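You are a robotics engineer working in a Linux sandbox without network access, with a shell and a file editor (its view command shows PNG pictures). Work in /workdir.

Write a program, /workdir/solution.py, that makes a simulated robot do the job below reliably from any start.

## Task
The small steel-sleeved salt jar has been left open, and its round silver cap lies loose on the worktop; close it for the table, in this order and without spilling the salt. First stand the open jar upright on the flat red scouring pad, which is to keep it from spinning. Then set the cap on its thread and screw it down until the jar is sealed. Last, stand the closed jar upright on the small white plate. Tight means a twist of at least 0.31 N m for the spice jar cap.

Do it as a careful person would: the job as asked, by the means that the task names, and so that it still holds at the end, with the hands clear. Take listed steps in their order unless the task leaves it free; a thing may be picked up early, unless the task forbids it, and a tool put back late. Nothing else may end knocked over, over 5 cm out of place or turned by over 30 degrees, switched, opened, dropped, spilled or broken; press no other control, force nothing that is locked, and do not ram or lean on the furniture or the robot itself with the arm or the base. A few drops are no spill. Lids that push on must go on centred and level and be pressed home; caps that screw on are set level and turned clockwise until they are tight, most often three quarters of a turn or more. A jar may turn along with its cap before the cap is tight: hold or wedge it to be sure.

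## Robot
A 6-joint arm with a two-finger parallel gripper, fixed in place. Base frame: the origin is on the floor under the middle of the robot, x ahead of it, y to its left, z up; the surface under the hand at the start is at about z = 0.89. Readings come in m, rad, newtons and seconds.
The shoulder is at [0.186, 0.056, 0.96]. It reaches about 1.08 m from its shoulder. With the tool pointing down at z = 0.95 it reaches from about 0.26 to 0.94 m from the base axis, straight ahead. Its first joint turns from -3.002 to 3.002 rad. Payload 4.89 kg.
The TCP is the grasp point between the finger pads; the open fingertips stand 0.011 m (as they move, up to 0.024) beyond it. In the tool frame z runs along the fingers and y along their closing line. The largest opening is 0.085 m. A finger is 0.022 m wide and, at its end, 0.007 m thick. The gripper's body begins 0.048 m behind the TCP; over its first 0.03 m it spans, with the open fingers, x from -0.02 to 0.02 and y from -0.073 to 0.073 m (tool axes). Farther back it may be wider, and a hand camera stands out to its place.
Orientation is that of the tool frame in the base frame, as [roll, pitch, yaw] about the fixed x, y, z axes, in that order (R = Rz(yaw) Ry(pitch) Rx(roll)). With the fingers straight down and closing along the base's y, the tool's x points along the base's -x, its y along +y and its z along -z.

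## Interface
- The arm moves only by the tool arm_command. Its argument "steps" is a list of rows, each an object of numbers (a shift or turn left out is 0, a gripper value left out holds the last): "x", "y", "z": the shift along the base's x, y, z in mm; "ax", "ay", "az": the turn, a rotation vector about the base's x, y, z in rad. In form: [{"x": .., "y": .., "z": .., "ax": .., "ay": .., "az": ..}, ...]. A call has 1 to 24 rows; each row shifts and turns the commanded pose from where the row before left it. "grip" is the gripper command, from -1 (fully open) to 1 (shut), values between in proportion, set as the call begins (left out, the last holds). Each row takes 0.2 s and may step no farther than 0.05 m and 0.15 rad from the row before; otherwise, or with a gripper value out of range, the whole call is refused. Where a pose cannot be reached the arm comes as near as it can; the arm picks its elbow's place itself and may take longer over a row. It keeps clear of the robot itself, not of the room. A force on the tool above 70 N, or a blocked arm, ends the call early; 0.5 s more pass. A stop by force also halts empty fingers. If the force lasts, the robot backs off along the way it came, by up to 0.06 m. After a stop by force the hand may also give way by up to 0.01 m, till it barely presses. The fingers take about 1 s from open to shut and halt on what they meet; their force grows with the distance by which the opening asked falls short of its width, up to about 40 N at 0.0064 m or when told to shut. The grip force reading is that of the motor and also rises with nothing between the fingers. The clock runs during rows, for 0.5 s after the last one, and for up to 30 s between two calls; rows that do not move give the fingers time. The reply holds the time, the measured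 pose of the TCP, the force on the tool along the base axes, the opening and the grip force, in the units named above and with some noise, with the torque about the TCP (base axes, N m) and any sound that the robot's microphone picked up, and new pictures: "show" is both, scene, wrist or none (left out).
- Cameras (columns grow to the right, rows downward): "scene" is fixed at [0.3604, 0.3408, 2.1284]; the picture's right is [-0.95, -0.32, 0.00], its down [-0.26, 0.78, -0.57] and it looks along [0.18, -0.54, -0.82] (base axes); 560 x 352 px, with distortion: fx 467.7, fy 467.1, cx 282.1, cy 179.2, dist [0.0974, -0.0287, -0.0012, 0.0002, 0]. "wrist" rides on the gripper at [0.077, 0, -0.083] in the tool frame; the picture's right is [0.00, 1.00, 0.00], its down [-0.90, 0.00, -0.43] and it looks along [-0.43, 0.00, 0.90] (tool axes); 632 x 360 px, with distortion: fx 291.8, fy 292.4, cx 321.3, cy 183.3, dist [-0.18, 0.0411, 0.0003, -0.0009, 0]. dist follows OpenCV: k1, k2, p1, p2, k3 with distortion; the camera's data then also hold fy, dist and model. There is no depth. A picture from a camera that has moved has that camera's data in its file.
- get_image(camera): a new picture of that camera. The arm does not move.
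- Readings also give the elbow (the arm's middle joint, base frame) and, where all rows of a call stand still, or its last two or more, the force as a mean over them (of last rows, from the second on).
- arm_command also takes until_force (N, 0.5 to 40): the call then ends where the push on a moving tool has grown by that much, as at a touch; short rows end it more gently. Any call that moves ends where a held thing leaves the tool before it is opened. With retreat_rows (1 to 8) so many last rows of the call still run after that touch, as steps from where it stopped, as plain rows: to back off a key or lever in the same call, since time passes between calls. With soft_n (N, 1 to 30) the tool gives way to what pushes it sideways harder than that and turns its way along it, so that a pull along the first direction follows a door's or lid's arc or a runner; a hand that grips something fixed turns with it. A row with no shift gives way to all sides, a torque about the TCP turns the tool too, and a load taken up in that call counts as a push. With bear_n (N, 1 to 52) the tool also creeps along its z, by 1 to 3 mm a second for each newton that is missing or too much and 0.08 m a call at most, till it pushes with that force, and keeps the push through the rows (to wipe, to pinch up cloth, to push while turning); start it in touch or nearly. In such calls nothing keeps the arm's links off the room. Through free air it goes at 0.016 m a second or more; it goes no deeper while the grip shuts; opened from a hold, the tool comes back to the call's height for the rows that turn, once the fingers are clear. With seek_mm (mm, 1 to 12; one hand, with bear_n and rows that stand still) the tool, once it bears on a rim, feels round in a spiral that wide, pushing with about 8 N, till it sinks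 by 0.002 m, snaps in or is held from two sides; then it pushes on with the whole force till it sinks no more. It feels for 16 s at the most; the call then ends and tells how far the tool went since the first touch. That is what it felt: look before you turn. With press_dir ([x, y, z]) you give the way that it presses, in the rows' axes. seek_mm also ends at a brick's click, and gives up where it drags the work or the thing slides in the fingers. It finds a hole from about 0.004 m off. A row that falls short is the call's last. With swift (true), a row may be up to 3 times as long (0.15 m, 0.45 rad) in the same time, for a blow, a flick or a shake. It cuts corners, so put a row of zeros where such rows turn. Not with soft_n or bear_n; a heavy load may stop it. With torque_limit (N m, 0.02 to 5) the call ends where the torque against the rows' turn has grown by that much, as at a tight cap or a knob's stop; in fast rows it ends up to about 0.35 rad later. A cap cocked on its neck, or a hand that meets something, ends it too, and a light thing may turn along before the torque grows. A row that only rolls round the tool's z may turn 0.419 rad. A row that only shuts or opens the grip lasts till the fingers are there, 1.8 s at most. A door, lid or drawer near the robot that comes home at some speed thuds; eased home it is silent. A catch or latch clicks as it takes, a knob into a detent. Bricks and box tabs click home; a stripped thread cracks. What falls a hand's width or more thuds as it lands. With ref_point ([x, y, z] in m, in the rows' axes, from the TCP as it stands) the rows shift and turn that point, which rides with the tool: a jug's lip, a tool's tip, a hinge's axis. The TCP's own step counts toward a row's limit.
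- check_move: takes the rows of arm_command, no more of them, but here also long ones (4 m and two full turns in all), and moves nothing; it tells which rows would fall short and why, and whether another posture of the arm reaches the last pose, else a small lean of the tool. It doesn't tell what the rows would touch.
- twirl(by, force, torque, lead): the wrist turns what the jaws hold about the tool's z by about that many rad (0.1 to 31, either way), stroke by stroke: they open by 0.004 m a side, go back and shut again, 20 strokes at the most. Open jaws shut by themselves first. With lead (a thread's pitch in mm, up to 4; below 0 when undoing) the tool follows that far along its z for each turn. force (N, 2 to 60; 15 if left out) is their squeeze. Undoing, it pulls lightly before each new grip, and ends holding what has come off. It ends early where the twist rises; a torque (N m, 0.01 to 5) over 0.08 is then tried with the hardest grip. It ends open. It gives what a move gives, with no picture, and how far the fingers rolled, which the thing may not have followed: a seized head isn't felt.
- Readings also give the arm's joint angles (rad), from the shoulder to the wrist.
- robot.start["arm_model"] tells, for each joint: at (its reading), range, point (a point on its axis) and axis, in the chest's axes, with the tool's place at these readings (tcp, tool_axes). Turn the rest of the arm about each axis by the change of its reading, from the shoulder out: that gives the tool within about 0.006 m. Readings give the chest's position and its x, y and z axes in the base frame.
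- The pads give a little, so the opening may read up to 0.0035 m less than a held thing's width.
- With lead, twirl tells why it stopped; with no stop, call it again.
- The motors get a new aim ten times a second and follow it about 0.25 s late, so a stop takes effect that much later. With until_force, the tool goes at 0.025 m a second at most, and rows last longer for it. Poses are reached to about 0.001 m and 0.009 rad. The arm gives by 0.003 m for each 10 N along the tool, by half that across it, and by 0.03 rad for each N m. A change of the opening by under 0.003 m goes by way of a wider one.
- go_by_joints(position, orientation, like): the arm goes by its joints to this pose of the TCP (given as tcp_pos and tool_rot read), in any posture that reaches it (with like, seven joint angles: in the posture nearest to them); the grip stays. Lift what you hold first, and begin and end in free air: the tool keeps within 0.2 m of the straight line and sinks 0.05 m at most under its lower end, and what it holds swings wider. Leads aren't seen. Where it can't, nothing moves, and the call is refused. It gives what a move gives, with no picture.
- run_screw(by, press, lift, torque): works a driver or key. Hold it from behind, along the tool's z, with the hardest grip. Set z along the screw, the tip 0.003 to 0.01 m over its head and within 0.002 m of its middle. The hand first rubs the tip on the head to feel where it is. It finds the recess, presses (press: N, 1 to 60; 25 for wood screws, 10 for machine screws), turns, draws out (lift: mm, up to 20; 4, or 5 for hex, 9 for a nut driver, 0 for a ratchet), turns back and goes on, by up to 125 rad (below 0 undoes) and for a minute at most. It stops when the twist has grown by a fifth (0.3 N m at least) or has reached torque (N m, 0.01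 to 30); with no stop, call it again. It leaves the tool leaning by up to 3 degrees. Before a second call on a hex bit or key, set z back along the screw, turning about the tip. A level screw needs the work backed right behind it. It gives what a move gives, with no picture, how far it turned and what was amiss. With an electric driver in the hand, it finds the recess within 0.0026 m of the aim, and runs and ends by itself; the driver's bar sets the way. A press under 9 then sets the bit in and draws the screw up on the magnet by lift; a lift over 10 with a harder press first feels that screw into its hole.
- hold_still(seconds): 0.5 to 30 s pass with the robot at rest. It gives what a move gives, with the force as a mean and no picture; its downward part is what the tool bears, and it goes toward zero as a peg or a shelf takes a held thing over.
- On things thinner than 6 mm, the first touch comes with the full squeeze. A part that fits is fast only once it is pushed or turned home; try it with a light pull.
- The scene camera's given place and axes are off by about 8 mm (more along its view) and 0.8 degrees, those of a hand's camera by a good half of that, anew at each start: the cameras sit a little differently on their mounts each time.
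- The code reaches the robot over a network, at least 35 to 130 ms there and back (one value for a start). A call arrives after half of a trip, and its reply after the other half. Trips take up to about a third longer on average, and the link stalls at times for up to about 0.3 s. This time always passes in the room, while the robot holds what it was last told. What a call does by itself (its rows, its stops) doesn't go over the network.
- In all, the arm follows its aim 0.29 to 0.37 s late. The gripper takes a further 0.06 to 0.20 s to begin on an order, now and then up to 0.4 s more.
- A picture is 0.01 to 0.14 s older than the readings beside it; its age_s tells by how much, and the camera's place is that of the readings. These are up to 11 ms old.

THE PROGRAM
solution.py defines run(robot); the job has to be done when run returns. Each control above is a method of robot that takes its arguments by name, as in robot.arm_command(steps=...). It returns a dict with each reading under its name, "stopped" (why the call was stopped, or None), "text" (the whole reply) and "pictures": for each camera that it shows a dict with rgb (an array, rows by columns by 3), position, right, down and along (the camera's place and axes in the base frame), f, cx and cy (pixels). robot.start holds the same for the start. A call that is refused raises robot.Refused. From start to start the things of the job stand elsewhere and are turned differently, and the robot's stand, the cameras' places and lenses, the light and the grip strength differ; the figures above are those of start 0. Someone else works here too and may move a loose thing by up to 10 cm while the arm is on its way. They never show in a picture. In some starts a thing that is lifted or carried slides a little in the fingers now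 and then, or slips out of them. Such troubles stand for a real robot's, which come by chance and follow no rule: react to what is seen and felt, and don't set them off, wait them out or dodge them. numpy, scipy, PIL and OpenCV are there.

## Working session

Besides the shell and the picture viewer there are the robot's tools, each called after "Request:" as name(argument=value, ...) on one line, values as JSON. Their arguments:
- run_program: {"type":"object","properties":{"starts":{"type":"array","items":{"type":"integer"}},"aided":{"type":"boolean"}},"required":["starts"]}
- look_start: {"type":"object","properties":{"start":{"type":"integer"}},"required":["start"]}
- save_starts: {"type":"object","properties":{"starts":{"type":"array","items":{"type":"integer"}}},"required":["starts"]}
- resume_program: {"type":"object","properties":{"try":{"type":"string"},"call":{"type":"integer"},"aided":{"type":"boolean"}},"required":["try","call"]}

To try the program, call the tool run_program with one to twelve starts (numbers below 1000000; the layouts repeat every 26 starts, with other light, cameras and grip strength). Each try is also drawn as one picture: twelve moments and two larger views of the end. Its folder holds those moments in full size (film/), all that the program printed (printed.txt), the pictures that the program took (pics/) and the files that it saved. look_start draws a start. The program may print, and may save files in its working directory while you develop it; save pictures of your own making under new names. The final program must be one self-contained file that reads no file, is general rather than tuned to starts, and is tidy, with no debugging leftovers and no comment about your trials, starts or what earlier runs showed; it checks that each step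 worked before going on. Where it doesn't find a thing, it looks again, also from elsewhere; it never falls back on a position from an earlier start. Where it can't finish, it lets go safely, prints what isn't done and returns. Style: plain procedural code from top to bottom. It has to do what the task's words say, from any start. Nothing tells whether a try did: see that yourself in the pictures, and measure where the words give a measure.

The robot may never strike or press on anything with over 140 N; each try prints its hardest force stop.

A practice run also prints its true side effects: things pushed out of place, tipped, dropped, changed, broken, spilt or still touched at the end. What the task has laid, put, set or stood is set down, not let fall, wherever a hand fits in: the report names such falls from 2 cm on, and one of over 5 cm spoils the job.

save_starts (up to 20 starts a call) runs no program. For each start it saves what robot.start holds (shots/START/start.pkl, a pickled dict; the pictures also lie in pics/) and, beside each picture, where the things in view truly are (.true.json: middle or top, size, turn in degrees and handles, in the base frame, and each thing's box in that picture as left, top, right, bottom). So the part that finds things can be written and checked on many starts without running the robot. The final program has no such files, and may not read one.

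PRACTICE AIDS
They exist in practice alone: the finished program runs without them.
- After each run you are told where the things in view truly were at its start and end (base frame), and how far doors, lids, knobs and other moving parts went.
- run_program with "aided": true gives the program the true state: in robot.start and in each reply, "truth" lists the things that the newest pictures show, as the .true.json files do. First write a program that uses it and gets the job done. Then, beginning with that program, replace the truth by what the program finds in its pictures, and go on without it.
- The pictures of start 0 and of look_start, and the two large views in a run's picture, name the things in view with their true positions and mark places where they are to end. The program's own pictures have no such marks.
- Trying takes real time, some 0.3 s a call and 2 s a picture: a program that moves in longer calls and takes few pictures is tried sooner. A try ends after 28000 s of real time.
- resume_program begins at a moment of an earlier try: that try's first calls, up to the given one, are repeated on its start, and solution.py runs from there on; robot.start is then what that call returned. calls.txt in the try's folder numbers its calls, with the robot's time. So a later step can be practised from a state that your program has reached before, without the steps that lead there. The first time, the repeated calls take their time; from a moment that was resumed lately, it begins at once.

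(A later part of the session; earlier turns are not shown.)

```bash
cd /workdir; cat dev/lg.sh; cat dev/cam.py; cat dev/mk.py; cat dev/kin.py
```

```text
grep -v "0.933, -0.183" $1/log.txt | tr -d "[],'" | sed 's/rock salt //; s/spice jar //; s/scouring //; s/{}//; s/ None / /; s/the commanded pose now lies on the rows. line as far along as the tool got//' | sed 's/".*//; s/\(stopped in.\{60\}\).*/\1/' | cut -c1-${2:-420}
import numpy as np, cv2
def project(pic,P):
    d=np.asarray(P,float)-pic['position']
    z=d@pic['along']; z=np.where(z>1e-3,z,np.nan)
    x=d@pic['right']/z; y=d@pic['down']/z
    k1,k2,p1,p2,k3=pic['dist']; r=x*x+y*y; g=1+r*(k1+r*(k2+r*k3))
    return np.stack([pic['cx']+pic['f']*(x*g+2*p1*x*y+p2*(r+2*x*x)),pic['cy']+pic['fy']*(y*g+p1*(r+2*y*y)+2*p2*x*y)],-1)
def plan(pic,x0,x1,y0,y1,res,z):
    X,Y=np.meshgrid(np.arange(x1,x0,-res),np.arange(y1,y0,-res),indexing='ij')
    uv=np.nan_to_num(project(pic,np.stack([X,Y,0*X+z],-1)),nan=-9).astype(np.float32)
    return cv2.remap(pic['rgb'],uv[...,0],uv[...,1],cv2.INTER_CUBIC)
import sys,pickle,cv2,numpy as np
out=sys.argv[1]; cols=int(sys.argv[2]); ims=[]
for f in sys.argv[3:]:
    if f.endswith('.pkl'): a=pickle.load(open(f,'rb'))['pic']['rgb'][:,:,::-1]
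    else: a=cv2.imread(f)
    b=np.zeros((360,632,3),np.uint8); 
    if a.shape[0]>360 or a.shape[1]>632: 
        k=min(360/a.shape[0],632/a.shape[1]); a=cv2.resize(a,None,fx=k,fy=k,interpolation=cv2.INTER_AREA)[:360,:632]
    b[:a.shape[0],:a.shape[1]]=a
    cv2.putText(b,'/'.join(f.split('/')[-3:])[-40:],(3,14),0,0.45,(0,0,255),1)
    ims.append(b)
while len(ims)%cols: ims.append(np.zeros_like(ims[0]))
cv2.imwrite(out,np.vstack([np.hstack(ims[i:i+cols]) for i in range(0,len(ims),cols)]),[1,92])
import numpy as np
from lib import tool_axes
B=np.array([0.06,0,0.96])
def ik(p,R,base=(0,0,0)):
    """returns joint points; base=(x,y,yaw) of robot in world"""
    c,s=np.cos(base[2]),np.sin(base[2])
    O=np.array([base[0]+0.06*c,base[1]+0.06*s,0.96])
    z=R[:,2]; w2=p-0.242*z
    d=w2-O; r=np.hypot(d[0],d[1])
    if r<0.134: return None
    q1=np.arctan2(d[1],d[0])-np.arcsin(0.134/r)
    u=np.array([np.cos(q1),np.sin(q1),0]); n=np.array([-u[1],u[0],0])
    a=np.cross(z,n); a/=np.linalg.norm(a)       # wrist-2 axis, outward for tool down
    w1=w2-0.1*a; f=w1-0.127*n
    x,h=(f-O)@u,f[2]-O[2]; D=np.hypot(x,h)
    ce=(D*D-0.425**2-0.392**2)/(2*0.425*0.392)
    if abs(ce)>1: return None
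    q4=np.arccos(ce); al=np.arctan2(h,x)+np.arctan2(0.392*np.sin(q4),0.425+0.392*ce)
    e=O+0.425*(np.cos(al)*u+np.sin(al)*np.array([0,0,1]))+0.007*n
    q2=np.pi/2-al
    pa=np.arctan2(a[2],a@u); q5=pa+q2+q4
    q6=np.arccos(np.clip(z@n,-1,1))
    return dict(q=np.array([q1-base[2],q2,q4,q5,q6]),e=e,f=f,w1=w1,w2=w2,a=a,n=n,z=z)
def seg(a,b,r,k=6): return [(*(a+(b-a)*t),r) for t in np.linspace(0,1,k)]
def spheres(p,R,half,base=(0,0,0)):
    K=ik(p,R,base)
    if K is None: return None,None
    n,a,z=K['n'],K['a'],K['z']
    P={'fore':seg(K['e'],K['f'],0.04,14),'w1':seg(K['f']-0.02*n,K['w1'],0.043),'w2':seg(K['w1']-0.02*a,K['w2'],0.043),'w3':seg(K['w2']-0.02*z,p-0.1*z,0.042,10)}
    T=lambda x,y,zz:p+R@np.array([x,y,zz])
    dz=np.sqrt(0.0575**2-(0.037-(0.0427-half))**2)-0.044
    g=[]
    for sg in(-1,1):
        for x in(-0.007,0,0.007):
            g+=seg(T(x,sg*(half+0.004),0.007+dz),T(x,sg*(half+0.007),-0.024+dz),0.004)
        for x in(-0.008,0,0.008):
            g+=seg(T(x,sg*(half+0.008),-0.031+dz),T(x,sg*(half+0.0255),-0.04+dz),0.006,4)
            g+=seg(T(x,sg*(half+0.0255),-0.04+dz),T(x,sg*0.062,-0.084),0.006)
    P['fing']=g
    P['cam']=[(*T(0.08,0,-0.092),0.024)]
    P['box']=[(*T(-0.045,0,-0.10),0.022)]
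    return {k:np.array(v) for k,v in P.items()},K
OBS={'pcorn':(0.933,-0.183,0.026,0.89,1.001),'pmill':(0.94,-0.238,0.03,0.89,1.08),'smill':(0.94,-0.307,0.03,0.89,1.08),
'ppot':(0.93,0.025,0.035,0.89,0.935),'spot':(0.81,0.06,0.035,0.89,0.935),'mug':(0.636,0.052,0.04,0.89,0.985),'mugh':(0.612,0.115,0.012,0.9,0.975),'tumb':(0.75,0.18,0.04,0.89,0.982),'jug':(0.9,0.19,0.06,0.89,1.035),'bowl':(0.64,0.27,0.065,0.89,0.952)}
def plank(name,x,y,w,t,z0):
    for i,s in enumerate(np.linspace(-(w-t)/2,(w-t)/2,5)):
        OBS[f'{name}{i}']=(x+s*np.cos(np.radians(-38)),y+s*np.sin(np.radians(-38)),t/2,z0,1.46)
plank('wt',0.796,-0.244,0.116,0.008,1.187); plank('nt',0.794,-0.199,0.062,0.009,1.201); plank('ws',0.795,-0.295,0.055,0.007,1.117); plank('ss',0.796,-0.151,0.058,0.016,1.192); plank('la',0.793,-0.114,0.076,0.034,1.199)
OBS['scr']=(0.786,-0.332,0.021,1.27,1.46); OBS['cg']=(0.785,-0.434,0.06,1.26,1.46); OBS['rg']=(0.79,-0.55,0.06,1.1,1.46)
ON=list(OBS); OA=np.array([OBS[k] for k in ON])
def clear(P):
    best=(9,None,None)
    for k,S in P.items():
        dr=np.hypot(S[:,None,0]-OA[None,:,0],S[:,None,1]-OA[None,:,1])-OA[None,:,2]
        dz=np.maximum(OA[None,:,3]-S[:,None,2],S[:,None,2]-OA[None,:,4])
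        d=np.where((dr>0)&(dz>0),np.hypot(dr,dz),np.maximum(dr,dz))-S[:,None,3]
        i=np.unravel_index(d.argmin(),d.shape)
        if d[i]<best[0]: best=(d[i],k,ON[i[1]])
        t=(S[:,2]-S[:,3]).min()-0.89
        if t<best[0]: best=(t,k,'top')
    return best
if __name__=='__main__':
    print(ik(np.array([0.9072,-0.0894,0.9544]),tool_axes(-0.1,np.radians(35.7)))['q'])
    jars=[(0.948,-0.114,0,-0.05),(0.969,-0.105,-0.05,0),(0.937,-0.096,0,0),(0.894,-0.107,0,0.05),(0.961,-0.059,-0.05,-0.05),(0.869,-0.097,0,0),(0.876,-0.058,0,0.05),(0.906,-0.061,-0.05,0)]
    for dip,zz in((36,0.962),(42,0.966),(48,0.968)):
      print('dip',dip)
      for x,y,bx,by in jars:
        row=[]
        for h in(0,-10,-20,-30,-40,-50):
            R=tool_axes(np.radians(h),np.radians(dip)); u=np.array([np.cos(np.radians(h)),np.sin(np.radians(h)),0])
            w=(9,0,0)
            for back,up,half in((0,0,0.032),(0.02,0,0.032),(0.04,0.01,0.032),(0.08,0.02,0.032),(0,0.015,0.026),(0.05,0.02,0.026)):
                P,K=spheres(np.array([x,y,zz+up])-(back+0.003)*u,R,half,(bx,by,0))
                w=min(w,clear(P) if P else (-1,'ik','ik'))
            row.append(f'{w[0]*1000:4.0f} {w[1]:4s}/{w[2]:5s}')
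        print(x,y,' | '.join(row))
```

```bash
cd /workdir; sh dev/lg.sh runs/013_start2 200 | cut -c1-200 | tail -n 75
```

```text
47.1 0.4702 -0.0485 1.0698 -3.14 0.836 1.472 -0.8 -0.1 0.4 -0.01 0.01 0.01 0.0753 0.0 1.707 
49.7 0.4687 -0.0804 1.0705 3.141 -0.002 1.471 -0.5 -0.4 -0.5 0.0 -0.01 0.02 0.0753 0.1 1.148 
52.3 0.5903 -0.0796 1.0596 -3.138 0.0 0.494 -0.6 0.2 -0.5 -0.01 0.01 -0.01 0.0661 0.2 2.246 
54.1 0.5913 -0.0807 0.9556 -3.138 0.0 0.494 -0.7 0.0 -0.8 -0.01 0.01 0.05 0.0661 0.1 2.244 
55.9 0.5917 -0.0797 0.9139 -3.138 0.0 0.494 0.3 0.0 0.1 0.01 -0.02 0.01 0.0661 0.1 2.246 
58.1 0.5918 -0.0797 0.9142 -3.136 0.0 0.494 0.0 0.2 2.0 0.03 0.02 -0.02 0.0502 29.6 2.244 mean force: -0.44 0.02 1.81
59.4 0.5924 -0.0789 0.931 -3.138 0.0 0.494 0.9 -0.2 -0.3 0.01 -0.03 -0.04 0.0502 29.1 2.246 
   T C3 cap 0.591 -0.08 0.914 -90.0 0 MOVED
60.7 0.579 -0.0864 0.932 -3.138 0.0 0.494 0.3 0.4 -0.1 0.01 0.01 0.03 0.0502 29.6 2.224 
62.7 0.5783 -0.0866 1.0753 -3.138 0.0 0.494 0.7 -0.3 -0.2 0.04 0.01 0.05 0.0502 29.1 2.224 
   T C4 cap 0.577 -0.087 1.058 -90.0 0 MOVED
65.1 0.5412 -0.1077 1.0753 3.14 0.0 -0.416 -0.2 -0.3 0.3 0.01 0.02 -0.02 0.0502 30.1 3.063 out of reach approached as far as the arm can: row 7 (row 7: joint 6 at its end (1 is at the shoulder); short
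66.1 0.5409 -0.1086 1.0752 3.14 0.0 -0.416 -0.2 -0.3 -0.1 0.01 0.01 0.03 0.0502 29.3 3.06 out of reach approached as far as the arm can: row 1 (row 1: joint 6 at its end (1 is at the shoulder); short 
67.1 0.5405 -0.1098 1.0753 -3.135 0.0 -0.424 0.2 0.4 -0.1 0.0 0.03 -0.01 0.0502 29.8 3.061 out of reach approached as far as the arm can: row 1 (row 1: joint 6 at its end (1 is at the shoulder); short
   T M2 cap 0.539 -0.109 1.058 -143.0 0 MOVED
69.2 0.4608 -0.1483 1.0293 -3.135 -0.002 -0.424 -0.6 -0.1 -0.3 0.01 0.0 0.0 0.0496 29.0 2.887 
70.5 0.4624 -0.1489 1.0308 -3.135 0.0 -0.424 0.5 0.6 -0.5 0.0 -0.01 -0.01 0.0496 28.8 2.889 
71.7 0.4616 -0.1487 1.0308 -3.135 -0.002 -0.424 -0.2 1.3 0.4 -0.04 -0.03 0.02 0.0496 29.0 2.889 
   T M3 cap 0.46 -0.148 1.014 -145.0 0 MOVED
74.2 0.4622 -0.1497 1.0221 -3.135 -0.002 -0.424 0.3 -0.4 1.7 -0.03 0.02 0.02 0.0496 29.0 2.887 stopped in row 9: the force on the tool changed by as much as was aske
touch 0.0029
   T M4 jar 0.461 -0.149 0.947 12.0 0 
   T M4 pad 0.461 -0.15 0.894 -67.0 0 
   T M4 cap 0.461 -0.149 1.005 -145.0 0 MOVED
F 29.0
75.8 0.4619 -0.1505 1.0209 -3.133 -0.002 -0.599 0.0 0.9 3.8 0.05 0.0 0.06 0.0496 29.4 3.058 out of reach approached as far as the arm can: row 3 (row 3: joint 6 at its end (1 is at the shoulder); shor
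77.6 0.462 -0.1504 1.0213 -3.135 -0.002 -0.6 0.3 -0.4 0.4 0.02 -0.02 -0.04 0.0666 0.1 3.061 mean force: 0.12 0.05 0.61
78.6 0.4616 -0.1511 1.0213 -3.135 -0.002 -0.6 -0.6 0.1 0.2 -0.01 0.02 0.02 0.0666 0.1 3.06 out of reach approached as far as the arm can: row 1 (row 1: joint 6 at its end (1 is at the shoulder); short
79.7 0.4602 -0.1526 1.0212 -3.126 0.0 -0.609 0.7 0.5 0.6 0.04 0.0 0.01 0.0666 0.1 3.058 out of reach approached as far as the arm can: row 1 (row 1: joint 6 at its end (1 is at the shoulder); short by
80.7 0.4597 -0.1534 1.0215 -3.126 0.0 -0.618 -0.4 -0.5 -0.8 -0.01 0.0 -0.04 0.0666 0.0 3.065 out of reach approached as far as the arm can: row 1 (row 1: joint 6 at its end (1 is at the shoulder); sho
   T M5 jar 0.461 -0.149 0.947 11.0 0 
   T M5 cap 0.461 -0.149 1.006 -155.0 0 
82.4 0.4598 -0.1534 1.0215 -3.126 0.0 -0.618 0.1 0.1 -0.4 -0.04 -0.01 0.03 0.05 30.1 3.065 mean force: 0.14 -0.02 0.19
84.6 0.4603 -0.1501 1.039 -3.117 0.002 -0.609 -1.7 -0.1 -0.9 -0.02 0.03 0.0 0.05 29.5 3.058 
86.5 0.4603 -0.1501 1.039 -3.117 0.002 -0.609 -0.1 0.0 -1.5 0.0 0.0 0.0 0.05 29.8 3.058 out of reach approached as far as the arm can: row 1 (row 1: joint 6 at its end (1 is at the shoulder); short by
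87.9 0.4597 -0.1508 1.0404 -3.126 0.0 -0.609 -0.1 -0.4 -1.7 0.0 -0.01 0.03 0.05 29.6 3.061 
91.5 0.4602 -0.15 1.0209 -3.128 0.0 -0.609 -0.1 1.0 -0.1 -0.04 -0.01 0.02 0.05 29.8 3.063 
92.5 0.4602 -0.15 1.0208 -3.128 0.0 -0.609 -0.2 1.2 1.4 -0.02 0.02 0.02 0.05 29.6 3.065 out of reach approached as far as the arm can: row 1 (row 1: joint 6 at its end (1 is at the shoulder); short by
93.5 0.4602 -0.15 1.0208 -3.128 0.0 -0.609 0.3 -0.5 0.4 -0.02 0.03 -0.01 0.05 30.0 3.065 out of reach approached as far as the arm can: row 1 (row 1: joint 6 at its end (1 is at the shoulder); short b
   T M6 jar 0.46 -0.148 0.947 12.0 2 
   T M6 cap 0.459 -0.149 1.005 -155.0 2 
94.7 0.4601 -0.15 1.0208 -3.128 0.0 -0.609 0.1 -0.1 0.1 -0.05 0.02 0.04 0.05 29.8 3.065 out of reach approached as far as the arm can: row 1 (row 1: joint 6 at its end (1 is at the shoulder); short by
95.7 0.4601 -0.15 1.0208 -3.128 0.0 -0.609 0.8 -0.8 0.8 -0.05 0.08 -0.01 0.05 29.6 3.065 out of reach approached as far as the arm can: row 1 (row 1: joint 6 at its end (1 is at the shoulder); short b
97.6 0.4591 -0.1505 1.0792 -3.126 0.0 -0.609 0.2 -1.0 -2.9 0.02 0.0 0.0 0.05 29.9 3.061 
   T M7 jar 0.459 -0.148 1.005 12.0 2 MOVED
   T M7 pad 0.461 -0.15 0.895 -67.0 0 
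   T M7 cap 0.458 -0.15 1.064 -155.0 2 MOVED
101.8 0.4669 -0.0785 1.0816 3.14 -0.003 1.452 0.3 -0.2 -1.5 0.0 -0.01 -0.01 0.05 29.4 1.168 
   T M8 jar 0.466 -0.08 1.007 130.0 1 MOVED
   T M8 cap 0.467 -0.08 1.066 -37.0 1 MOVED
104.1 0.4707 -0.0482 1.0712 3.126 0.833 1.449 0.1 -0.5 -1.7 0.12 -0.01 0.0 0.05 29.3 1.721 
   T F1 jar 0.464 -0.103 1.022 140.0 47 MOVED
   T F1 cap 0.469 -0.06 1.062 -29.0 47 MOVED
105.9 0.4766 -0.0024 1.0005 3.127 0.836 1.449 0.5 -0.3 -0.4 -0.01 -0.02 0.01 0.065 0.1 1.876 
   T F2 jar 0.476 -0.054 0.921 180.0 95 MOVED
   T F2 pad 0.459 -0.164 0.894 -67.0 0 MOVED
   T F2 cap 0.479 0.005 0.916 -2.0 95 MOVED
107.4 0.4885 0.0463 1.0019 3.129 0.836 1.448 -1.0 -0.7 0.2 0.0 -0.01 -0.02 0.065 0.1 2.014 
108.6 0.4868 0.0447 0.9989 -3.141 0.833 1.457 0.4 0.3 -0.4 0.01 -0.04 0.0 0.065 0.0 2.005 
110.2 0.4816 -0.0032 0.9717 -3.141 0.833 1.457 -0.4 -0.3 0.2 0.01 -0.03 0.0 0.065 0.0 1.868 
112.2 0.476 -0.0463 0.9677 3.14 0.833 1.457 0.0 0.2 0.3 0.0 -0.01 -0.01 0.065 0.1 1.73 
114.3 0.4763 -0.0463 0.9683 -3.142 0.838 1.457 0.9 0.2 3.5 -0.07 0.0 -0.02 0.0001 24.0 1.735 mean force: 0.28 0.0 1.81
   T F5 jar 0.472 -0.054 0.92 -180.0 94 MOVED
   T F5 pad 0.459 -0.163 0.894 -67.0 1 
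   T F5 cap 0.475 0.005 0.915 -1.0 94 MOVED
116.1 0.476 -0.0459 0.9889 -3.14 0.836 1.459 0.2 -0.2 -0.7 0.0 -0.01 0.0 0.0001 24.2 1.733 
   T L0 jar 0.475 -0.053 0.921 180.0 95 
   T L0 cap 0.479 0.005 0.916 -2.0 95 MOVED
120.6 0.6658 -0.3784 0.9882 3.138 0.84 2.581 -0.5 0.3 -0.9 0.01 0.0 0.0 0.0001 24.8 -0.171 
126.0 0.6651 -0.3789 0.9555 3.138 0.841 2.581 -0.6 -0.5 -0.2 -0.01 0.02 0.02 0.0001 24.3 -0.171 
128.0 0.6651 -0.3789 0.9555 3.138 0.841 2.581 -0.2 -0.2 0.6 0.01 0.02 0.0 0.0759 0.0 -0.171 mean force: 0.05 0.07 0.07
129.5 0.6148 -0.3489 0.9558 -3.141 0.838 2.582 0.3 -0.5 0.2 0.01 -0.02 -0.01 0.0759 0.1 -0.195 
130.7 0.6145 -0.3468 0.9914 -3.141 0.836 2.582 0.2 0.8 -0.6 0.01 -0.03 0.02 0.0759 0.0 -0.194 
132.5 0.5853 -0.3288 1.0698 -3.141 0.838 2.581 -1.6 0.1 0.8 -0.01 0.04 -0.03 0.0759 0.1 -0.211 
133.7 0.5891 -0.3304 1.0699 -3.141 0.838 2.581 -0.2 -0.9 0.2 -0.02 0.01 0.0 0.0759 0.0 -0.208 
```

```bash
cd /workdir; sh dev/lg.sh runs/013_start11 200 | cut -c1-200 | tail -n 45; ls runs/013_start11 runs/013_start2 | tr '\n' ' '
```

```text
80.6 0.7278 -0.1229 1.0454 3.142 0.002 -2.316 -0.5 0.0 -0.5 0.04 0.01 0.03 0.0655 0.1 -1.206 
81.7 0.7281 -0.1228 1.0495 -3.142 0.002 -2.327 0.5 0.2 0.0 0.02 0.01 -0.02 0.0655 0.0 -1.196 
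   T M5 jar 0.728 -0.124 0.947 -28.0 0 
   T M5 cap 0.728 -0.124 1.004 176.0 0 
83.3 0.7281 -0.1227 1.0495 3.142 -0.007 -2.326 -0.7 1.0 -0.1 0.01 0.0 0.01 0.0376 0.1 -1.192 mean force: 0.11 0.0 -0.27
84.3 0.7283 -0.1229 1.0407 3.142 -0.007 -2.326 0.4 -0.5 -0.1 0.03 -0.01 0.03 0.0376 0.1 -1.192 
85.5 0.7273 -0.1237 1.0398 -3.141 0.002 -2.318 0.0 0.5 0.2 -0.02 0.01 -0.01 0.0376 0.1 -1.206 
87.6 0.728 -0.1248 1.0334 -3.141 0.002 -2.318 1.0 -0.1 1.6 -0.01 -0.02 0.02 0.0376 0.1 -1.208 stopped in row 8: the force on the tool changed by as much as was aske
90.2 0.7279 -0.125 1.0314 -3.134 0.009 -2.318 -2.7 2.3 43.1 0.09 0.32 0.0 0.0402 9.0 -1.21 mean force: -2.37 1.59 33.92
94.4 0.7287 -0.1251 1.0315 3.133 0.013 2.328 -1.4 1.6 5.9 -0.06 0.15 -0.02 0.0371 1.0 0.429 stopped in row 18: the torque grew by the amount asked; the commanded 
   T M6 jar 0.73 -0.126 0.945 -29.0 0 
   T M6 pad 0.745 -0.125 0.894 -12.0 0 
   T M6 cap 0.731 -0.126 1.001 81.0 0 MOVED
96.3 0.7299 -0.1258 1.0106 3.129 0.023 2.333 0.0 -0.2 23.9 -0.05 0.02 0.05 0.0497 26.9 0.424 mean force: -0.38 0.59 18.09
99.2 0.7316 -0.1267 0.9762 3.129 0.025 2.112 -2.4 0.2 6.9 0.02 0.07 -0.04 0.0497 25.8 0.648 stopped in row 8: the torque grew by the amount asked; the commanded p
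   T M6 jar 0.732 -0.127 0.943 -38.0 0 
   T M6 pad 0.745 -0.126 0.893 -13.0 0 
   T M6 cap 0.732 -0.127 0.999 72.0 0 
100.7 0.732 -0.1258 1.0336 3.129 0.024 2.117 0.1 -0.4 -1.4 0.02 0.02 -0.02 0.0497 26.1 0.644 
   T M7 jar 0.732 -0.126 1.001 -37.0 0 MOVED
   T M7 pad 0.745 -0.126 0.894 -13.0 0 
   T M7 cap 0.732 -0.126 1.057 72.0 0 MOVED
102.9 0.6638 -0.115 1.0785 -3.14 -0.002 2.96 -0.3 0.0 -1.8 -0.02 0.01 0.02 0.0497 26.1 -0.225 
   T M8 jar 0.663 -0.115 1.046 11.0 2 MOVED
   T M8 pad 0.745 -0.126 0.895 -13.0 0 
   T M8 cap 0.664 -0.115 1.102 121.0 2 MOVED
105.1 0.6346 -0.1073 1.0697 -3.139 0.836 2.96 0.1 0.2 -1.7 0.02 0.06 0.02 0.0497 26.2 -0.234 
   T F1 jar 0.658 -0.112 1.047 19.0 46 MOVED
   T F1 cap 0.618 -0.104 1.085 110.0 46 MOVED
106.7 0.5609 -0.0932 0.9982 -3.139 0.836 2.96 0.1 -0.1 -0.8 0.01 0.0 0.03 0.0637 0.0 -0.291 heard: thud
   T F2 jar 0.604 -0.101 0.916 87.0 91 MOVED
   T F2 cap 0.549 -0.096 0.915 84.0 91 MOVED
108.0 0.5073 -0.0841 0.9979 -3.139 0.836 2.96 0.2 0.2 0.1 -0.01 0.0 0.02 0.0637 0.1 -0.36 
   T F2 jar 0.604 -0.1 0.916 86.0 91 
109.5 0.5546 -0.0931 0.9724 -3.138 0.834 2.96 1.0 0.4 0.2 0.01 -0.03 0.04 0.0637 0.0 -0.298 
111.2 0.596 -0.0971 0.9693 -3.138 0.834 2.96 -0.4 -0.1 -0.7 0.0 -0.02 -0.01 0.0637 0.1 -0.255 
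113.2 0.5959 -0.0971 0.9692 -3.138 0.834 2.96 -0.5 -0.9 -0.1 0.03 0.02 0.01 0.0 17.6 -0.255 mean force: 0.12 -0.1 0.06
114.8 0.5957 -0.0974 0.9918 -3.138 0.836 2.96 0.4 -0.1 0.1 0.02 0.01 0.02 0.0 17.6 -0.257 
119.9 0.6693 -0.5702 0.9867 -3.14 0.84 2.397 -0.1 -0.7 -0.2 0.05 0.01 0.02 0.0 17.7 -0.145 
121.0 0.6723 -0.5661 0.9901 -3.14 0.839 2.398 0.4 1.3 0.8 0.0 0.0 -0.01 0.0 17.7 -0.14 
126.1 0.673 -0.5646 0.9595 -3.14 0.839 2.398 0.2 -0.3 0.4 0.02 0.0 -0.01 0.0 17.9 -0.138 
128.0 0.673 -0.5647 0.9595 -3.138 0.834 2.398 -0.8 0.8 0.2 -0.02 0.03 -0.01 0.0752 0.1 -0.14 mean force: -0.09 0.17 -0.1
129.4 0.633 -0.5206 0.9633 -3.14 0.834 2.398 -0.4 0.5 -0.1 0.04 0.03 -0.01 0.0752 0.0 -0.148 
130.5 0.6304 -0.5241 0.9944 -3.14 0.843 2.388 -0.2 0.2 0.3 -0.03 -0.03 -0.02 0.0752 0.1 -0.143 
132.1 0.602 -0.5065 1.071 -3.14 0.843 2.389 0.6 0.6 0.1 0.02 0.0 -0.02 0.0752 0.0 -0.161 
runs/013_start11: 01_scene.pkl 02_S0.pkl 03_S1.pkl 04_K0.pkl 05_K1.pkl 06_K2.pkl 07_J0.pkl 08_J1.pkl 09_J2.pkl 10_J3.pkl 11_J4.pkl 12_J5.pkl 13_P0.pkl 14_P.pkl 15_Pr.pkl 16_Pb.pkl 17_Pc.pkl 18_M0.pkl 19_C0.pkl 20_C1.pkl 21_C2.pkl 22_C3.pkl 23_C4.pkl 24_M2.pkl 25_M3.pkl 26_M4.pkl 27_M5.pkl 28_M6.pkl 29_M6.pkl 30_M7.pkl 31_M8.pkl 32_F1.pkl 33_F2.pkl 34_F2.pkl 35_F3.pkl 36_F4.pkl 37_F5.pkl 38_L0.pkl 39_L0s.pkl 40_L.pkl 41_Lr.pkl 42_Lb.pkl 43_Lc.pkl 44_end.pkl calls.txt film film.png log.txt pics printed.txt solution.py  runs/013_start2: 01_scene.pkl 02_S0.pkl 03_S1.pkl 04_K0.pkl 05_K1.pkl 06_K2.pkl 07_J0.pkl 08_J1.pkl 09_J2.pkl 10_J3.pkl 11_J4.pkl 12_J5.pkl 13_P0.pkl 14_P.pkl 15_Pr.pkl 16_Pb.pkl 17_Pc.pkl 18_M0.pkl 19_C0.pkl 20_C1.pkl 21_C2.pkl 22_C3.pkl 23_C4.pkl 24_M2.pkl 25_M3.pkl 26_M4.pkl 27_M5.pkl 28_M6.pkl 29_M6.pkl 30_M7.pkl 31_M8.pkl 32_F1.pkl 33_F2.pkl 34_F2.pkl 35_F3.pkl 36_F4.pkl 37_F5.pkl 38_L0.pkl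 39_L0s.pkl 40_L.pkl 41_Lr.pkl 42_Lb.pkl 43_Lc.pkl 44_end.pkl calls.txt film film.png log.txt pics printed.txt solution.py 
```

```bash
cd /workdir; for s in 0 3 5 6 10 11 13 16 20 21 24; do echo "== $s"; sh dev/lg.sh runs/013_start$s 130 | awk '/^touch/{p=1} /T M7|M8/{p=0} p' | grep -v "T M4 pad\|T M6 pad\|T M5 pad" | sed 's/stopped in row/ST/; s/mean force/mf/' | awk '/^ +T/{printf "   %s %s %s %s %s yaw %s\n",$2,$3,$4,$5,$6,$7; next} /^(touch|F)/{print; next} {printf "%s z=%s F=%s,%s,%s Tz=%s w=%s g=%s q7=%s %s %s %s %s\n",$1,$4,$8,$9,$10,$13,$14,$15,$16,$17,$18,$20,$21}' | awk 'NR<=1 || /^F/ || /M6|M5 cap|M4 cap/ || /ST|mf/' | head -n 16 | tr '\n' ';' | sed 's/   */ /g'; echo; done
```

```text
== 0
touch 0.003; M4 cap 0.708 -0.356 1.005 yaw 16.0;F 38.7;69.2 z=1.0191 F=-0.2,0.3,0.4 Tz=0.01 w=0.0669 g=0.0 q7=1.543 mf: -0.22 0.47 ; M5 cap 0.708 -0.356 1.004 yaw -156.0;76.2 z=1.0497 F=-0.4,-0.3,-0.1 Tz=0.0 w=0.0378 g=0.0 q7=-1.203 mf: 0.18 0.13 ;79.4 z=1.0329 F=-0.2,-0.6,1.5 Tz=0.01 w=0.0378 g=0.1 q7=-1.204 ST 8: force on;81.7 z=1.0315 F=-1.5,2.0,43.5 Tz=0.01 w=0.04 g=10.5 q7=-1.204 mf: -1.65 32.79 ;85.9 z=1.0315 F=-1.4,0.9,6.0 Tz=-0.07 w=0.0376 g=0.9 q7=0.372 ST 17: torque grew; M6 jar 0.71 -0.358 0.945 yaw -2.0; M6 cap 0.71 -0.358 1.001 yaw 113.0;87.8 z=1.0306 F=-4.4,0.4,44.4 Tz=0.0 w=0.0399 g=9.2 q7=0.372 mf: -3.12 32.94 ;88.8 z=1.0313 F=-1.1,1.0,5.4 Tz=0.01 w=0.0379 g=1.4 q7=0.382 ST 3: torque grew; M6 jar 0.71 -0.359 0.945 yaw -2.0; M6 cap 0.71 -0.359 1.001 yaw 112.0;
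== 3
touch 0.0028; M4 cap 0.441 -0.284 1.005 yaw 75.0;F 26.7;73.3 z=1.017 F=0.4,0.1,0.3 Tz=-0.02 w=0.0658 g=0.0 q7=1.543 mf: 0.05 0.23 ; M5 cap 0.442 -0.284 1.004 yaw -97.0;80.6 z=1.0475 F=-0.6,-0.7,-0.2 Tz=0.0 w=0.0377 g=0.0 q7=-1.192 mf: 0.03 0.05 ;84.0 z=1.0331 F=0.0,0.2,1.7 Tz=-0.02 w=0.0377 g=0.3 q7=-1.19 ST 8: force on;85.7 z=1.0309 F=-3.2,2.9,43.5 Tz=0.0 w=0.0424 g=10.8 q7=-1.192 mf: -2.12 31.02 ;89.8 z=1.0311 F=-1.5,2.2,5.5 Tz=-0.03 w=0.0386 g=0.8 q7=0.4 ST 17: torque grew; M6 jar 0.443 -0.286 0.945 yaw 167.0; M6 cap 0.443 -0.286 1.001 yaw 170.0;91.8 z=1.0299 F=-4.2,2.8,44.5 Tz=0.0 w=0.0428 g=11.0 q7=0.396 mf: -3.17 35.42 ;92.9 z=1.0313 F=-1.0,0.9,4.6 Tz=-0.01 w=0.0386 g=1.1 q7=0.412 ST 3: torque grew; M6 jar 0.444 -0.287 0.945 yaw 166.0; M6 cap 0.444 -0.288 1.001 yaw 169.0;
== 5
touch 0.0028; M4 cap 0.419 -0.314 1.005 yaw 67.0;F 35.0;77.2 z=1.0184 F=0.9,-0.3,-0.1 Tz=0.0 w=0.0662 g=0.1 q7=1.546 mf: 0.16 0.28 ; M5 cap 0.421 -0.313 1.004 yaw -104.0;84.4 z=1.0479 F=-0.1,0.9,0.4 Tz=0.01 w=0.038 g=0.1 q7=-1.201 mf: 0.18 0.08 ;87.7 z=1.0331 F=0.3,0.4,-0.1 Tz=0.02 w=0.038 g=0.1 q7=-1.197 ST 8: force on;90.0 z=1.0316 F=-0.8,2.2,44.9 Tz=-0.03 w=0.0393 g=9.2 q7=-1.196 mf: -1.09 35.24 ;94.2 z=1.0315 F=-0.4,1.1,4.2 Tz=-0.04 w=0.0373 g=0.5 q7=0.433 ST 18: torque grew; M6 jar 0.421 -0.315 0.945 yaw -155.0; M6 cap 0.421 -0.316 1.001 yaw 161.0;97.3 z=1.0301 F=-2.1,4.3,47.0 Tz=0.0 w=0.0407 g=13.1 q7=0.429 mf: -2.62 35.18 ;98.4 z=1.0312 F=-0.3,0.0,1.5 Tz=0.01 w=0.0377 g=0.1 q7=0.445 ST 3: torque grew; M6 jar 0.423 -0.317 0.945 yaw -156.0; M6 cap 0.423 -0.317 1.001 yaw 159.0;
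== 6
touch 0.0022; M4 cap 0.455 -0.32 1.005 yaw 65.0;F 29.9;88.1 z=1.0195 F=0.2,-0.5,0.3 Tz=-0.01 w=0.0665 g=0.0 q7=1.543 mf: -0.03 0.16 ; M5 cap 0.456 -0.321 1.004 yaw -106.0;95.3 z=1.0498 F=-0.7,0.9,-0.3 Tz=0.0 w=0.0384 g=0.1 q7=-1.208 mf: -0.05 -0.08 ;98.7 z=1.0329 F=0.5,0.5,0.8 Tz=0.01 w=0.0387 g=0.4 q7=-1.208 ST 9: force on;100.5 z=1.0316 F=-0.4,1.9,42.9 Tz=0.01 w=0.0396 g=7.8 q7=-1.206 mf: -0.4 30.02 ;104.7 z=1.0312 F=0.0,0.1,4.3 Tz=0.01 w=0.0375 g=1.4 q7=0.45 ST 18: torque grew; M6 jar 0.457 -0.323 0.945 yaw -169.0; M6 cap 0.458 -0.322 1.001 yaw 158.0;106.7 z=1.0174 F=-1.1,-0.2,30.0 Tz=0.01 w=0.0498 g=31.5 q7=0.449 mf: -0.72 22.93 ; M6 jar 0.458 -0.323 0.942 yaw -177.0; M6 cap 0.458 -0.323 0.998 yaw 150.0;
== 10
touch 0.0035; M4 cap 0.681 -0.423 1.006 yaw 13.0;F 36.9;72.8 z=1.0192 F=0.5,-0.8,-0.8 Tz=0.0 w=0.0658 g=0.0 q7=1.545 mf: 0.21 0.35 ; M5 cap 0.681 -0.424 1.004 yaw -159.0;80.1 z=1.0502 F=-1.2,-0.1,0.1 Tz=0.02 w=0.0379 g=0.1 q7=-1.199 mf: -0.08 0.12 ;83.2 z=1.0334 F=0.5,1.0,-0.2 Tz=0.0 w=0.0379 g=0.1 q7=-1.199 ST 7: force on;85.5 z=1.0313 F=-1.0,1.1,42.2 Tz=0.0 w=0.0403 g=10.0 q7=-1.201 mf: -1.47 32.02 ;89.7 z=1.0311 F=-0.6,0.3,6.3 Tz=-0.02 w=0.0372 g=0.0 q7=0.466 ST 18: torque grew; M6 jar 0.682 -0.426 0.945 yaw 104.0; M6 cap 0.682 -0.426 1.001 yaw 104.0;92.3 z=1.0303 F=-3.9,1.3,42.3 Tz=0.01 w=0.0393 g=9.7 q7=0.469 mf: -3.88 35.26 ;93.5 z=1.0313 F=0.7,1.0,4.8 Tz=-0.04 w=0.037 g=0.0 q7=0.48 ST 3: torque grew; M6 jar 0.685 -0.426 0.945 yaw 103.0; M6 cap 0.685 -0.427 1.001 yaw 103.0;
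== 11
touch 0.003; M4 cap 0.728 -0.122 1.006 yaw -12.0;F 26.6;75.9 z=1.0196 F=-0.1,0.2,-0.7 Tz=-0.04 w=0.0655 g=0.1 q7=1.546 mf: -0.07 0.24 ; M5 cap 0.728 -0.124 1.004 yaw 176.0;83.3 z=1.0495 F=-0.7,1.0,-0.1 Tz=0.01 w=0.0376 g=0.1 q7=-1.192 mf: 0.11 -0.27 ;87.6 z=1.0334 F=1.0,-0.1,1.6 Tz=0.02 w=0.0376 g=0.1 q7=-1.208 ST 8: force on;90.2 z=1.0314 F=-2.7,2.3,43.1 Tz=0.0 w=0.0402 g=9.0 q7=-1.21 mf: -2.37 33.92 ;94.4 z=1.0315 F=-1.4,1.6,5.9 Tz=-0.02 w=0.0371 g=1.0 q7=0.429 ST 18: torque grew; M6 jar 0.73 -0.126 0.945 yaw -29.0; M6 cap 0.731 -0.126 1.001 yaw 81.0;96.3 z=1.0106 F=0.0,-0.2,23.9 Tz=0.05 w=0.0497 g=26.9 q7=0.424 mf: -0.38 18.09 ;99.2 z=0.9762 F=-2.4,0.2,6.9 Tz=-0.04 w=0.0497 g=25.8 q7=0.648 ST 8: torque grew; M6 jar 0.732 -0.127 0.943 yaw -38.0; M6 cap 0.732 -0.127 0.999 yaw 72.0;
== 13
touch 0.0024; M4 cap 0.555 -0.191 1.005 yaw 38.0;F 41.3;83.7 z=1.0166 F=0.0,0.2,1.2 Tz=-0.07 w=0.0666 g=0.1 q7=1.555 mf: -0.08 0.49 ; M5 cap 0.557 -0.187 1.005 yaw -134.0;91.3 z=1.0474 F=0.0,-0.1,-0.4 Tz=0.02 w=0.0383 g=0.1 q7=-1.204 mf: 0.05 0.21 ;95.5 z=1.034 F=-0.5,-0.2,1.1 Tz=-0.01 w=0.0383 g=0.5 q7=-1.197 ST 7: force on;97.2 z=1.0324 F=-3.3,1.8,45.6 Tz=0.01 w=0.0409 g=9.5 q7=-1.197 mf: -2.23 31.05 ; M6 jar 0.559 -0.189 0.945 yaw -150.0; M6 cap 0.559 -0.189 1.001 yaw 89.0;104.8 z=1.0307 F=-1.1,0.6,44.5 Tz=0.0 w=0.0413 g=11.1 q7=1.204 mf: -1.15 45.43 ; M6 jar 0.559 -0.189 0.945 yaw -151.0; M6 cap 0.559 -0.189 1.001 yaw 75.0;108.2 z=1.0325 F=0.4,1.2,2.5 Tz=0.04 w=0.0381 g=0.5 q7=1.44 ST 3: held thing;
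== 16
touch 0.0022; M4 cap 0.711 -0.213 1.005 yaw -25.0;F 23.7;68.5 z=1.0188 F=-0.2,-0.3,-0.9 Tz=0.0 w=0.0666 g=0.2 q7=1.548 mf: 0.09 0.23 ; M5 cap 0.712 -0.21 1.004 yaw 163.0;74.5 z=1.0457 F=-0.2,0.2,-0.8 Tz=-0.01 w=0.0383 g=0.0 q7=-1.203 mf: 0.0 0.32 ;78.8 z=1.0333 F=0.2,-1.3,2.8 Tz=-0.01 w=0.0383 g=0.6 q7=-1.197 ST 7: force on;81.2 z=1.031 F=-3.3,2.5,43.9 Tz=0.02 w=0.0417 g=9.6 q7=-1.199 mf: -2.46 33.48 ;85.4 z=1.0312 F=-1.1,1.1,6.0 Tz=-0.06 w=0.0373 g=1.1 q7=0.469 ST 18: torque grew; M6 jar 0.713 -0.212 0.945 yaw 12.0; M6 cap 0.713 -0.212 1.001 yaw 66.0;88.1 z=1.0302 F=-5.4,2.0,44.1 Tz=0.03 w=0.0411 g=9.8 q7=0.466 mf: -4.26 36.45 ;89.2 z=1.0314 F=-1.9,1.5,4.7 Tz=-0.07 w=0.037 g=1.3 q7=0.478 ST 3: torque grew; M6 jar 0.715 -0.213 0.945 yaw 11.0; M6 cap 0.715 -0.213 1.001 yaw 65.0;
== 20
touch 0.0026; M4 cap 0.425 -0.248 1.005 yaw 75.0;F 24.7;81.2 z=1.0193 F=0.4,0.3,-0.5 Tz=0.01 w=0.0662 g=0.0 q7=1.545 mf: 0.08 0.28 ; M5 cap 0.423 -0.252 1.004 yaw -96.0;88.5 z=1.05 F=-1.0,-0.6,0.5 Tz=0.0 w=0.0381 g=0.1 q7=-1.194 mf: 0.02 0.07 ;93.9 z=1.0334 F=-0.3,-0.5,2.3 Tz=0.01 w=0.0384 g=0.5 q7=-1.206 ST 8: force on;96.3 z=1.0311 F=-1.7,3.9,44.7 Tz=-0.01 w=0.0413 g=9.6 q7=-1.208 mf: -1.24 34.56 ;101.1 z=1.0314 F=-0.5,2.2,6.8 Tz=-0.07 w=0.0376 g=1.0 q7=0.723 ST 21: torque grew; M6 jar 0.423 -0.254 0.945 yaw 131.0; M6 cap 0.423 -0.254 1.001 yaw 151.0;103.1 z=1.0302 F=-4.9,5.0,46.2 Tz=-0.01 w=0.0421 g=10.4 q7=0.71 mf: -3.58 34.63 ;104.2 z=1.0314 F=-0.6,1.9,4.9 Tz=-0.04 w=0.0376 g=1.7 q7=0.73 ST 3: torque grew; M6 jar 0.425 -0.255 0.945 yaw 130.0; M6 cap 0.425 -0.255 1.001 yaw 150.0;
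== 21
touch 0.002; M4 cap 0.731 -0.064 1.005 yaw -31.0;F 33.3;72.2 z=1.0183 F=0.2,-0.4,0.2 Tz=-0.03 w=0.0656 g=0.1 q7=1.548 mf: 0.28 0.21 ; M5 cap 0.732 -0.064 1.004 yaw 158.0;79.6 z=1.0484 F=-0.8,0.4,0.8 Tz=-0.02 w=0.0374 g=0.0 q7=-1.199 mf: -0.17 0.21 ;85.2 z=1.0333 F=0.6,0.0,0.6 Tz=0.0 w=0.038 g=0.4 q7=-1.201 ST 8: force on;87.6 z=1.0315 F=-1.6,0.9,44.1 Tz=0.01 w=0.04 g=8.1 q7=-1.201 mf: -1.79 34.14 ;91.7 z=1.0314 F=-2.7,0.3,7.4 Tz=-0.09 w=0.0373 g=1.4 q7=0.382 ST 17: torque grew; M6 jar 0.733 -0.065 0.945 yaw 148.0; M6 cap 0.733 -0.065 1.001 yaw 66.0;93.8 z=1.0302 F=-5.1,-0.2,45.6 Tz=0.06 w=0.0406 g=9.9 q7=0.379 mf: -3.21 33.8 ;94.8 z=1.0313 F=-1.9,1.0,7.3 Tz=-0.03 w=0.037 g=1.2 q7=0.389 ST 3: torque grew; M6 jar 0.734 -0.065 0.945 yaw 148.0; M6 cap 0.734 -0.065 1.001 yaw 65.0;
== 24
touch 0.0026; M4 cap 0.382 -0.406 1.005 yaw 51.0;F 40.6;78.4 z=1.0186 F=-0.5,-0.1,0.7 Tz=0.02 w=0.0662 g=0.0 q7=1.55 mf: 0.05 0.12 ; M5 cap 0.382 -0.407 1.004 yaw -121.0;84.8 z=1.0458 F=-0.3,-0.2,0.1 Tz=0.02 w=0.0384 g=0.1 q7=-1.19 mf: -0.07 0.17 ;89.3 z=1.0332 F=-0.5,0.6,0.7 Tz=0.03 w=0.0384 g=0.0 q7=-1.201 ST 8: force on;91.8 z=1.0314 F=-1.0,4.5,43.8 Tz=-0.04 w=0.0384 g=9.6 q7=-1.206 mf: -1.18 35.52 ;96.0 z=1.0309 F=-0.7,0.4,4.2 Tz=-0.04 w=0.0368 g=0.0 q7=0.38 ST 17: torque grew; M6 jar 0.382 -0.41 0.945 yaw 61.0; M6 cap 0.382 -0.41 1.001 yaw 148.0;99.0 z=1.0298 F=-2.1,4.0,43.4 Tz=0.04 w=0.0416 g=11.0 q7=0.375 mf: -2.34 38.29 ;100.1 z=1.0314 F=-2.0,0.4,6.7 Tz=-0.03 w=0.0353 g=2.9 q7=0.393 ST 3: torque grew; M6 jar 0.385 -0.412 0.945 yaw 60.0; M6 cap 0.385 -0.412 1.001 yaw 147.0;
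```

```bash
cd /workdir; for s in 0 2 3 5 6 10 11 13 16 20 21 24; do echo "== $s: $(grep -E 'STOP|left the tool' runs/013_start$s/log.txt | cut -c1-60 | tr '\n' ';') $(grep MOVED runs/013_start$s/log.txt | grep -E 'T (S0|S1|K.|J0|J1|J2|J3|J4|P0 pad|P pad|M0|C0|C1|C2|.* plate)' | tr -d '[],' | tr '\n' ';')"; done
```

```text
== 0:  
== 2:  
== 3:  
== 5:  
== 6: 35.1 [0.8004, -0.1396, 0.9862] [3.135, 0.846, 2.965] [-0.4, ;LIFT STOP; 
== 10:  
== 11:  
== 13: 108.2 [0.5584, -0.1885, 1.0325] [3.136, 0.001, 1.086] [0.4, ; 
== 16:  
== 20:  
== 21:  
== 24:  
```

```bash
cd /workdir; cat > dev/mk.py <<'E'
import sys,pickle,cv2,numpy as np
out=sys.argv[1]; cols=int(sys.argv[2]); ims=[]
for f in sys.argv[3:]:
    if f.endswith('.pkl'):
        a=pickle.load(open(f,'rb'))['pic']['rgb']
        if a.ndim<3: a=cv2.imdecode(a,1)
        a=a[:,:,::-1]
    else: a=cv2.imread(f)
    b=np.zeros((360,632,3),np.uint8); 
    if a.shape[0]>360 or a.shape[1]>632: 
        k=min(360/a.shape[0],632/a.shape[1]); a=cv2.resize(a,None,fx=k,fy=k,interpolation=cv2.INTER_AREA)[:360,:632]
    b[:a.shape[0],:a.shape[1]]=a
    cv2.putText(b,'/'.join(f.split('/')[-2:])[-40:],(3,14),0,0.45,(0,0,255),1)
    ims.append(b)
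while len(ims)%cols: ims.append(np.zeros_like(ims[0]))
cv2.imwrite(out,np.vstack([np.hstack(ims[i:i+cols]) for i in range(0,len(ims),cols)]),[1,92])
E
d=runs/013_start0; python3 dev/mk.py dev/z.jpg 3 $d/*_scene.pkl $d/*_S0.pkl $d/*_S1.pkl $d/*_K0.pkl $d/*_K1.pkl $d/*_J0.pkl $d/*_J1.pkl $d/*_J2.pkl $d/*_J3.pkl $d/*_J5.pkl $d/*_P.pkl $d/*_Pc.pkl
```

```text
(no output)
```

View /workdir/dev/z.jpg

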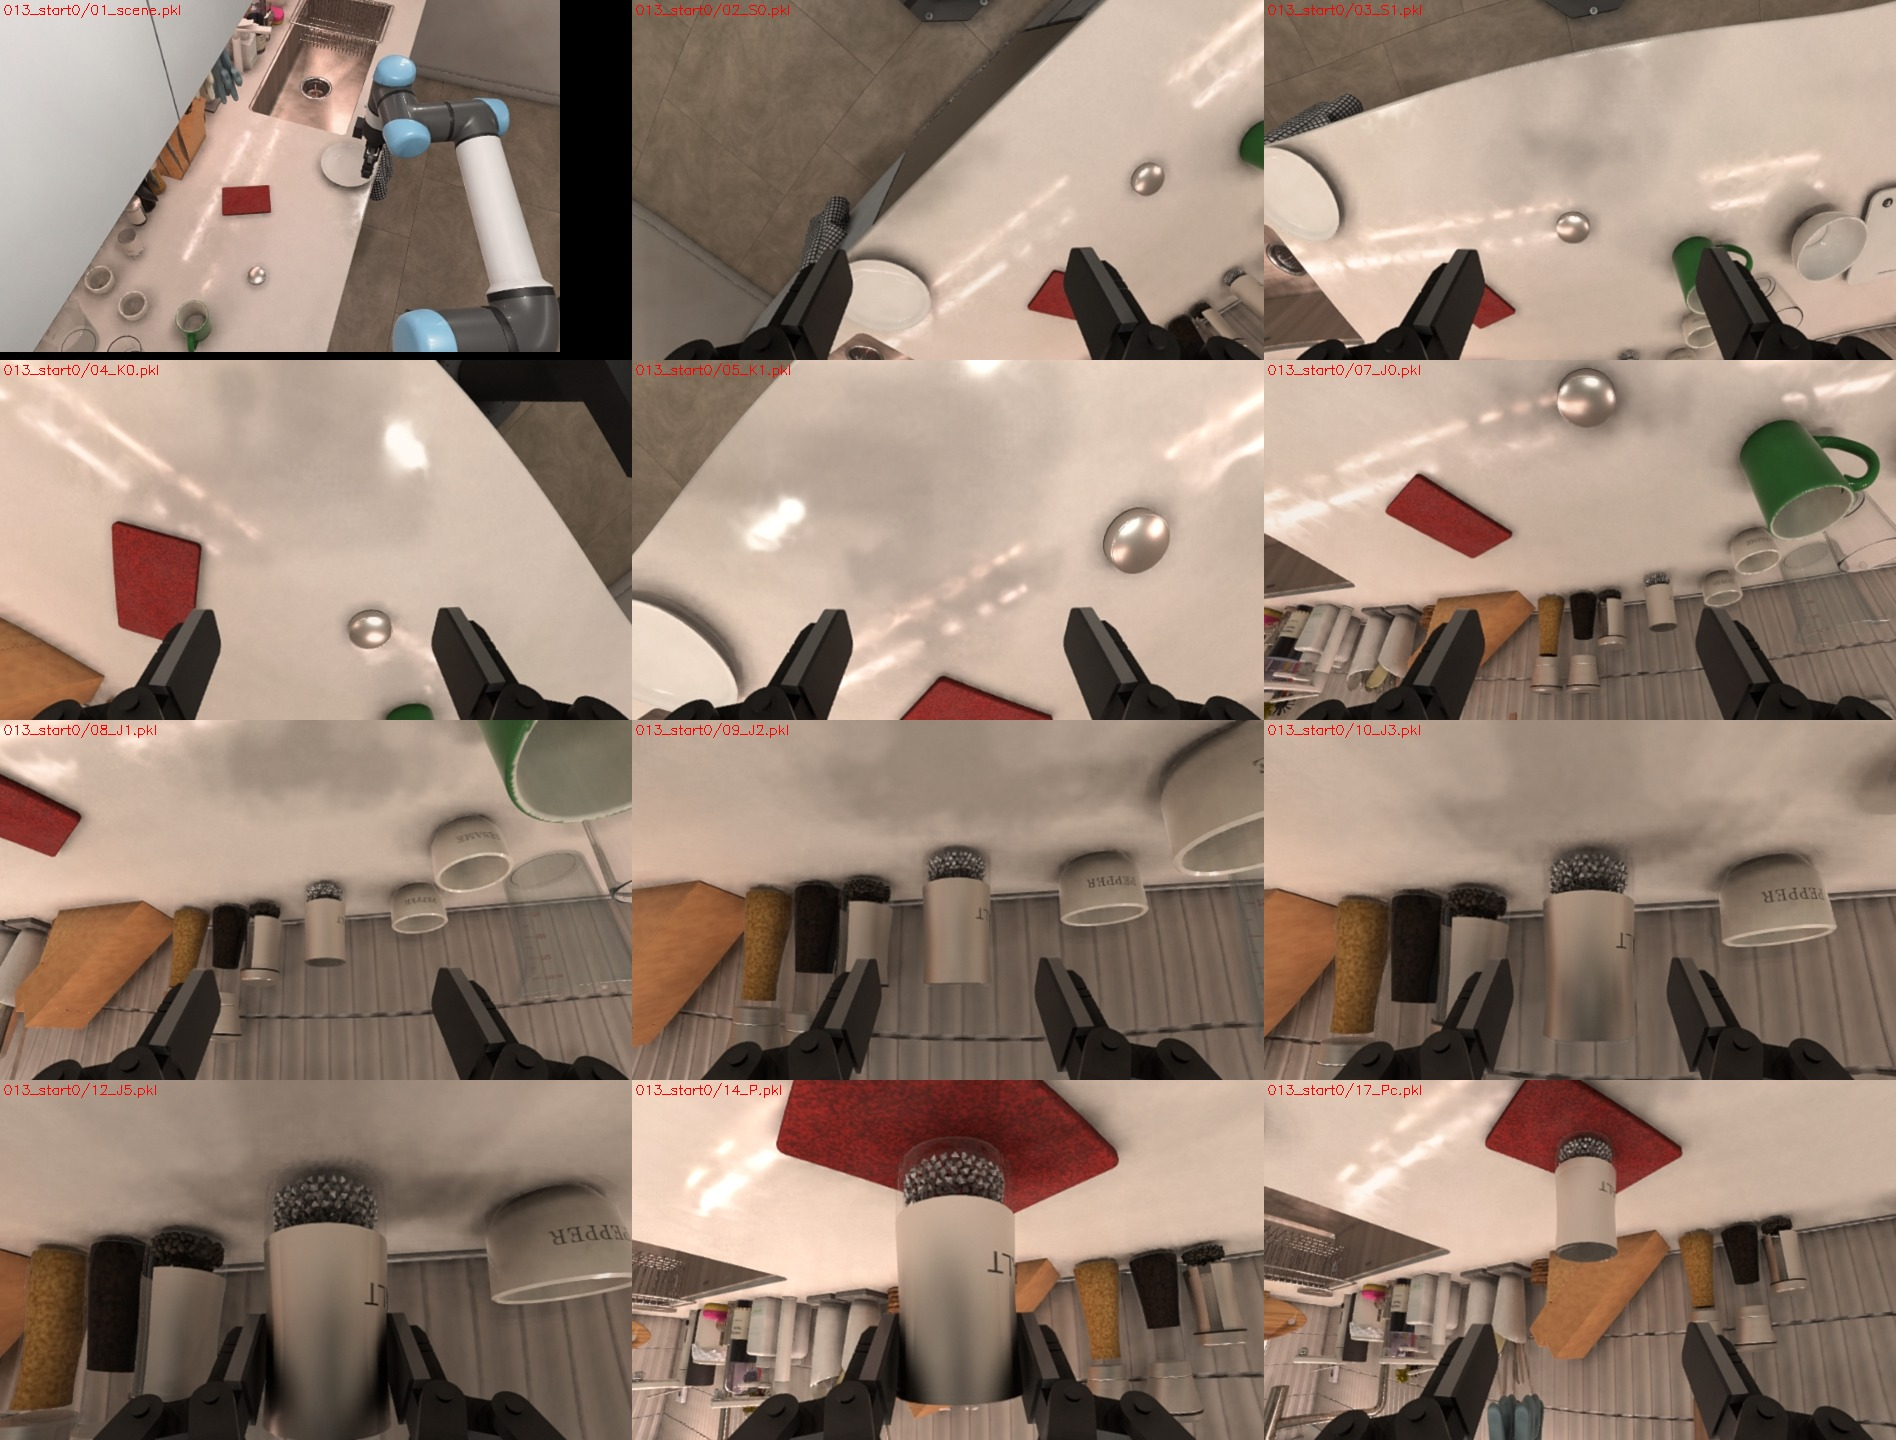

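```bash
cd /workdir; d=runs/013_start3; python3 dev/mk.py dev/z.jpg 3 $d/*_M0.pkl $d/*_C0.pkl $d/*_C1.pkl $d/*_C3.pkl $d/*_M2.pkl $d/*_M3.pkl $d/*_M5.pkl $d/*_M8.pkl $d/*_F2.pkl $d/*_F3.pkl $d/*_L.pkl $d/*_Lc.pkl
```

```text
(no output)
```

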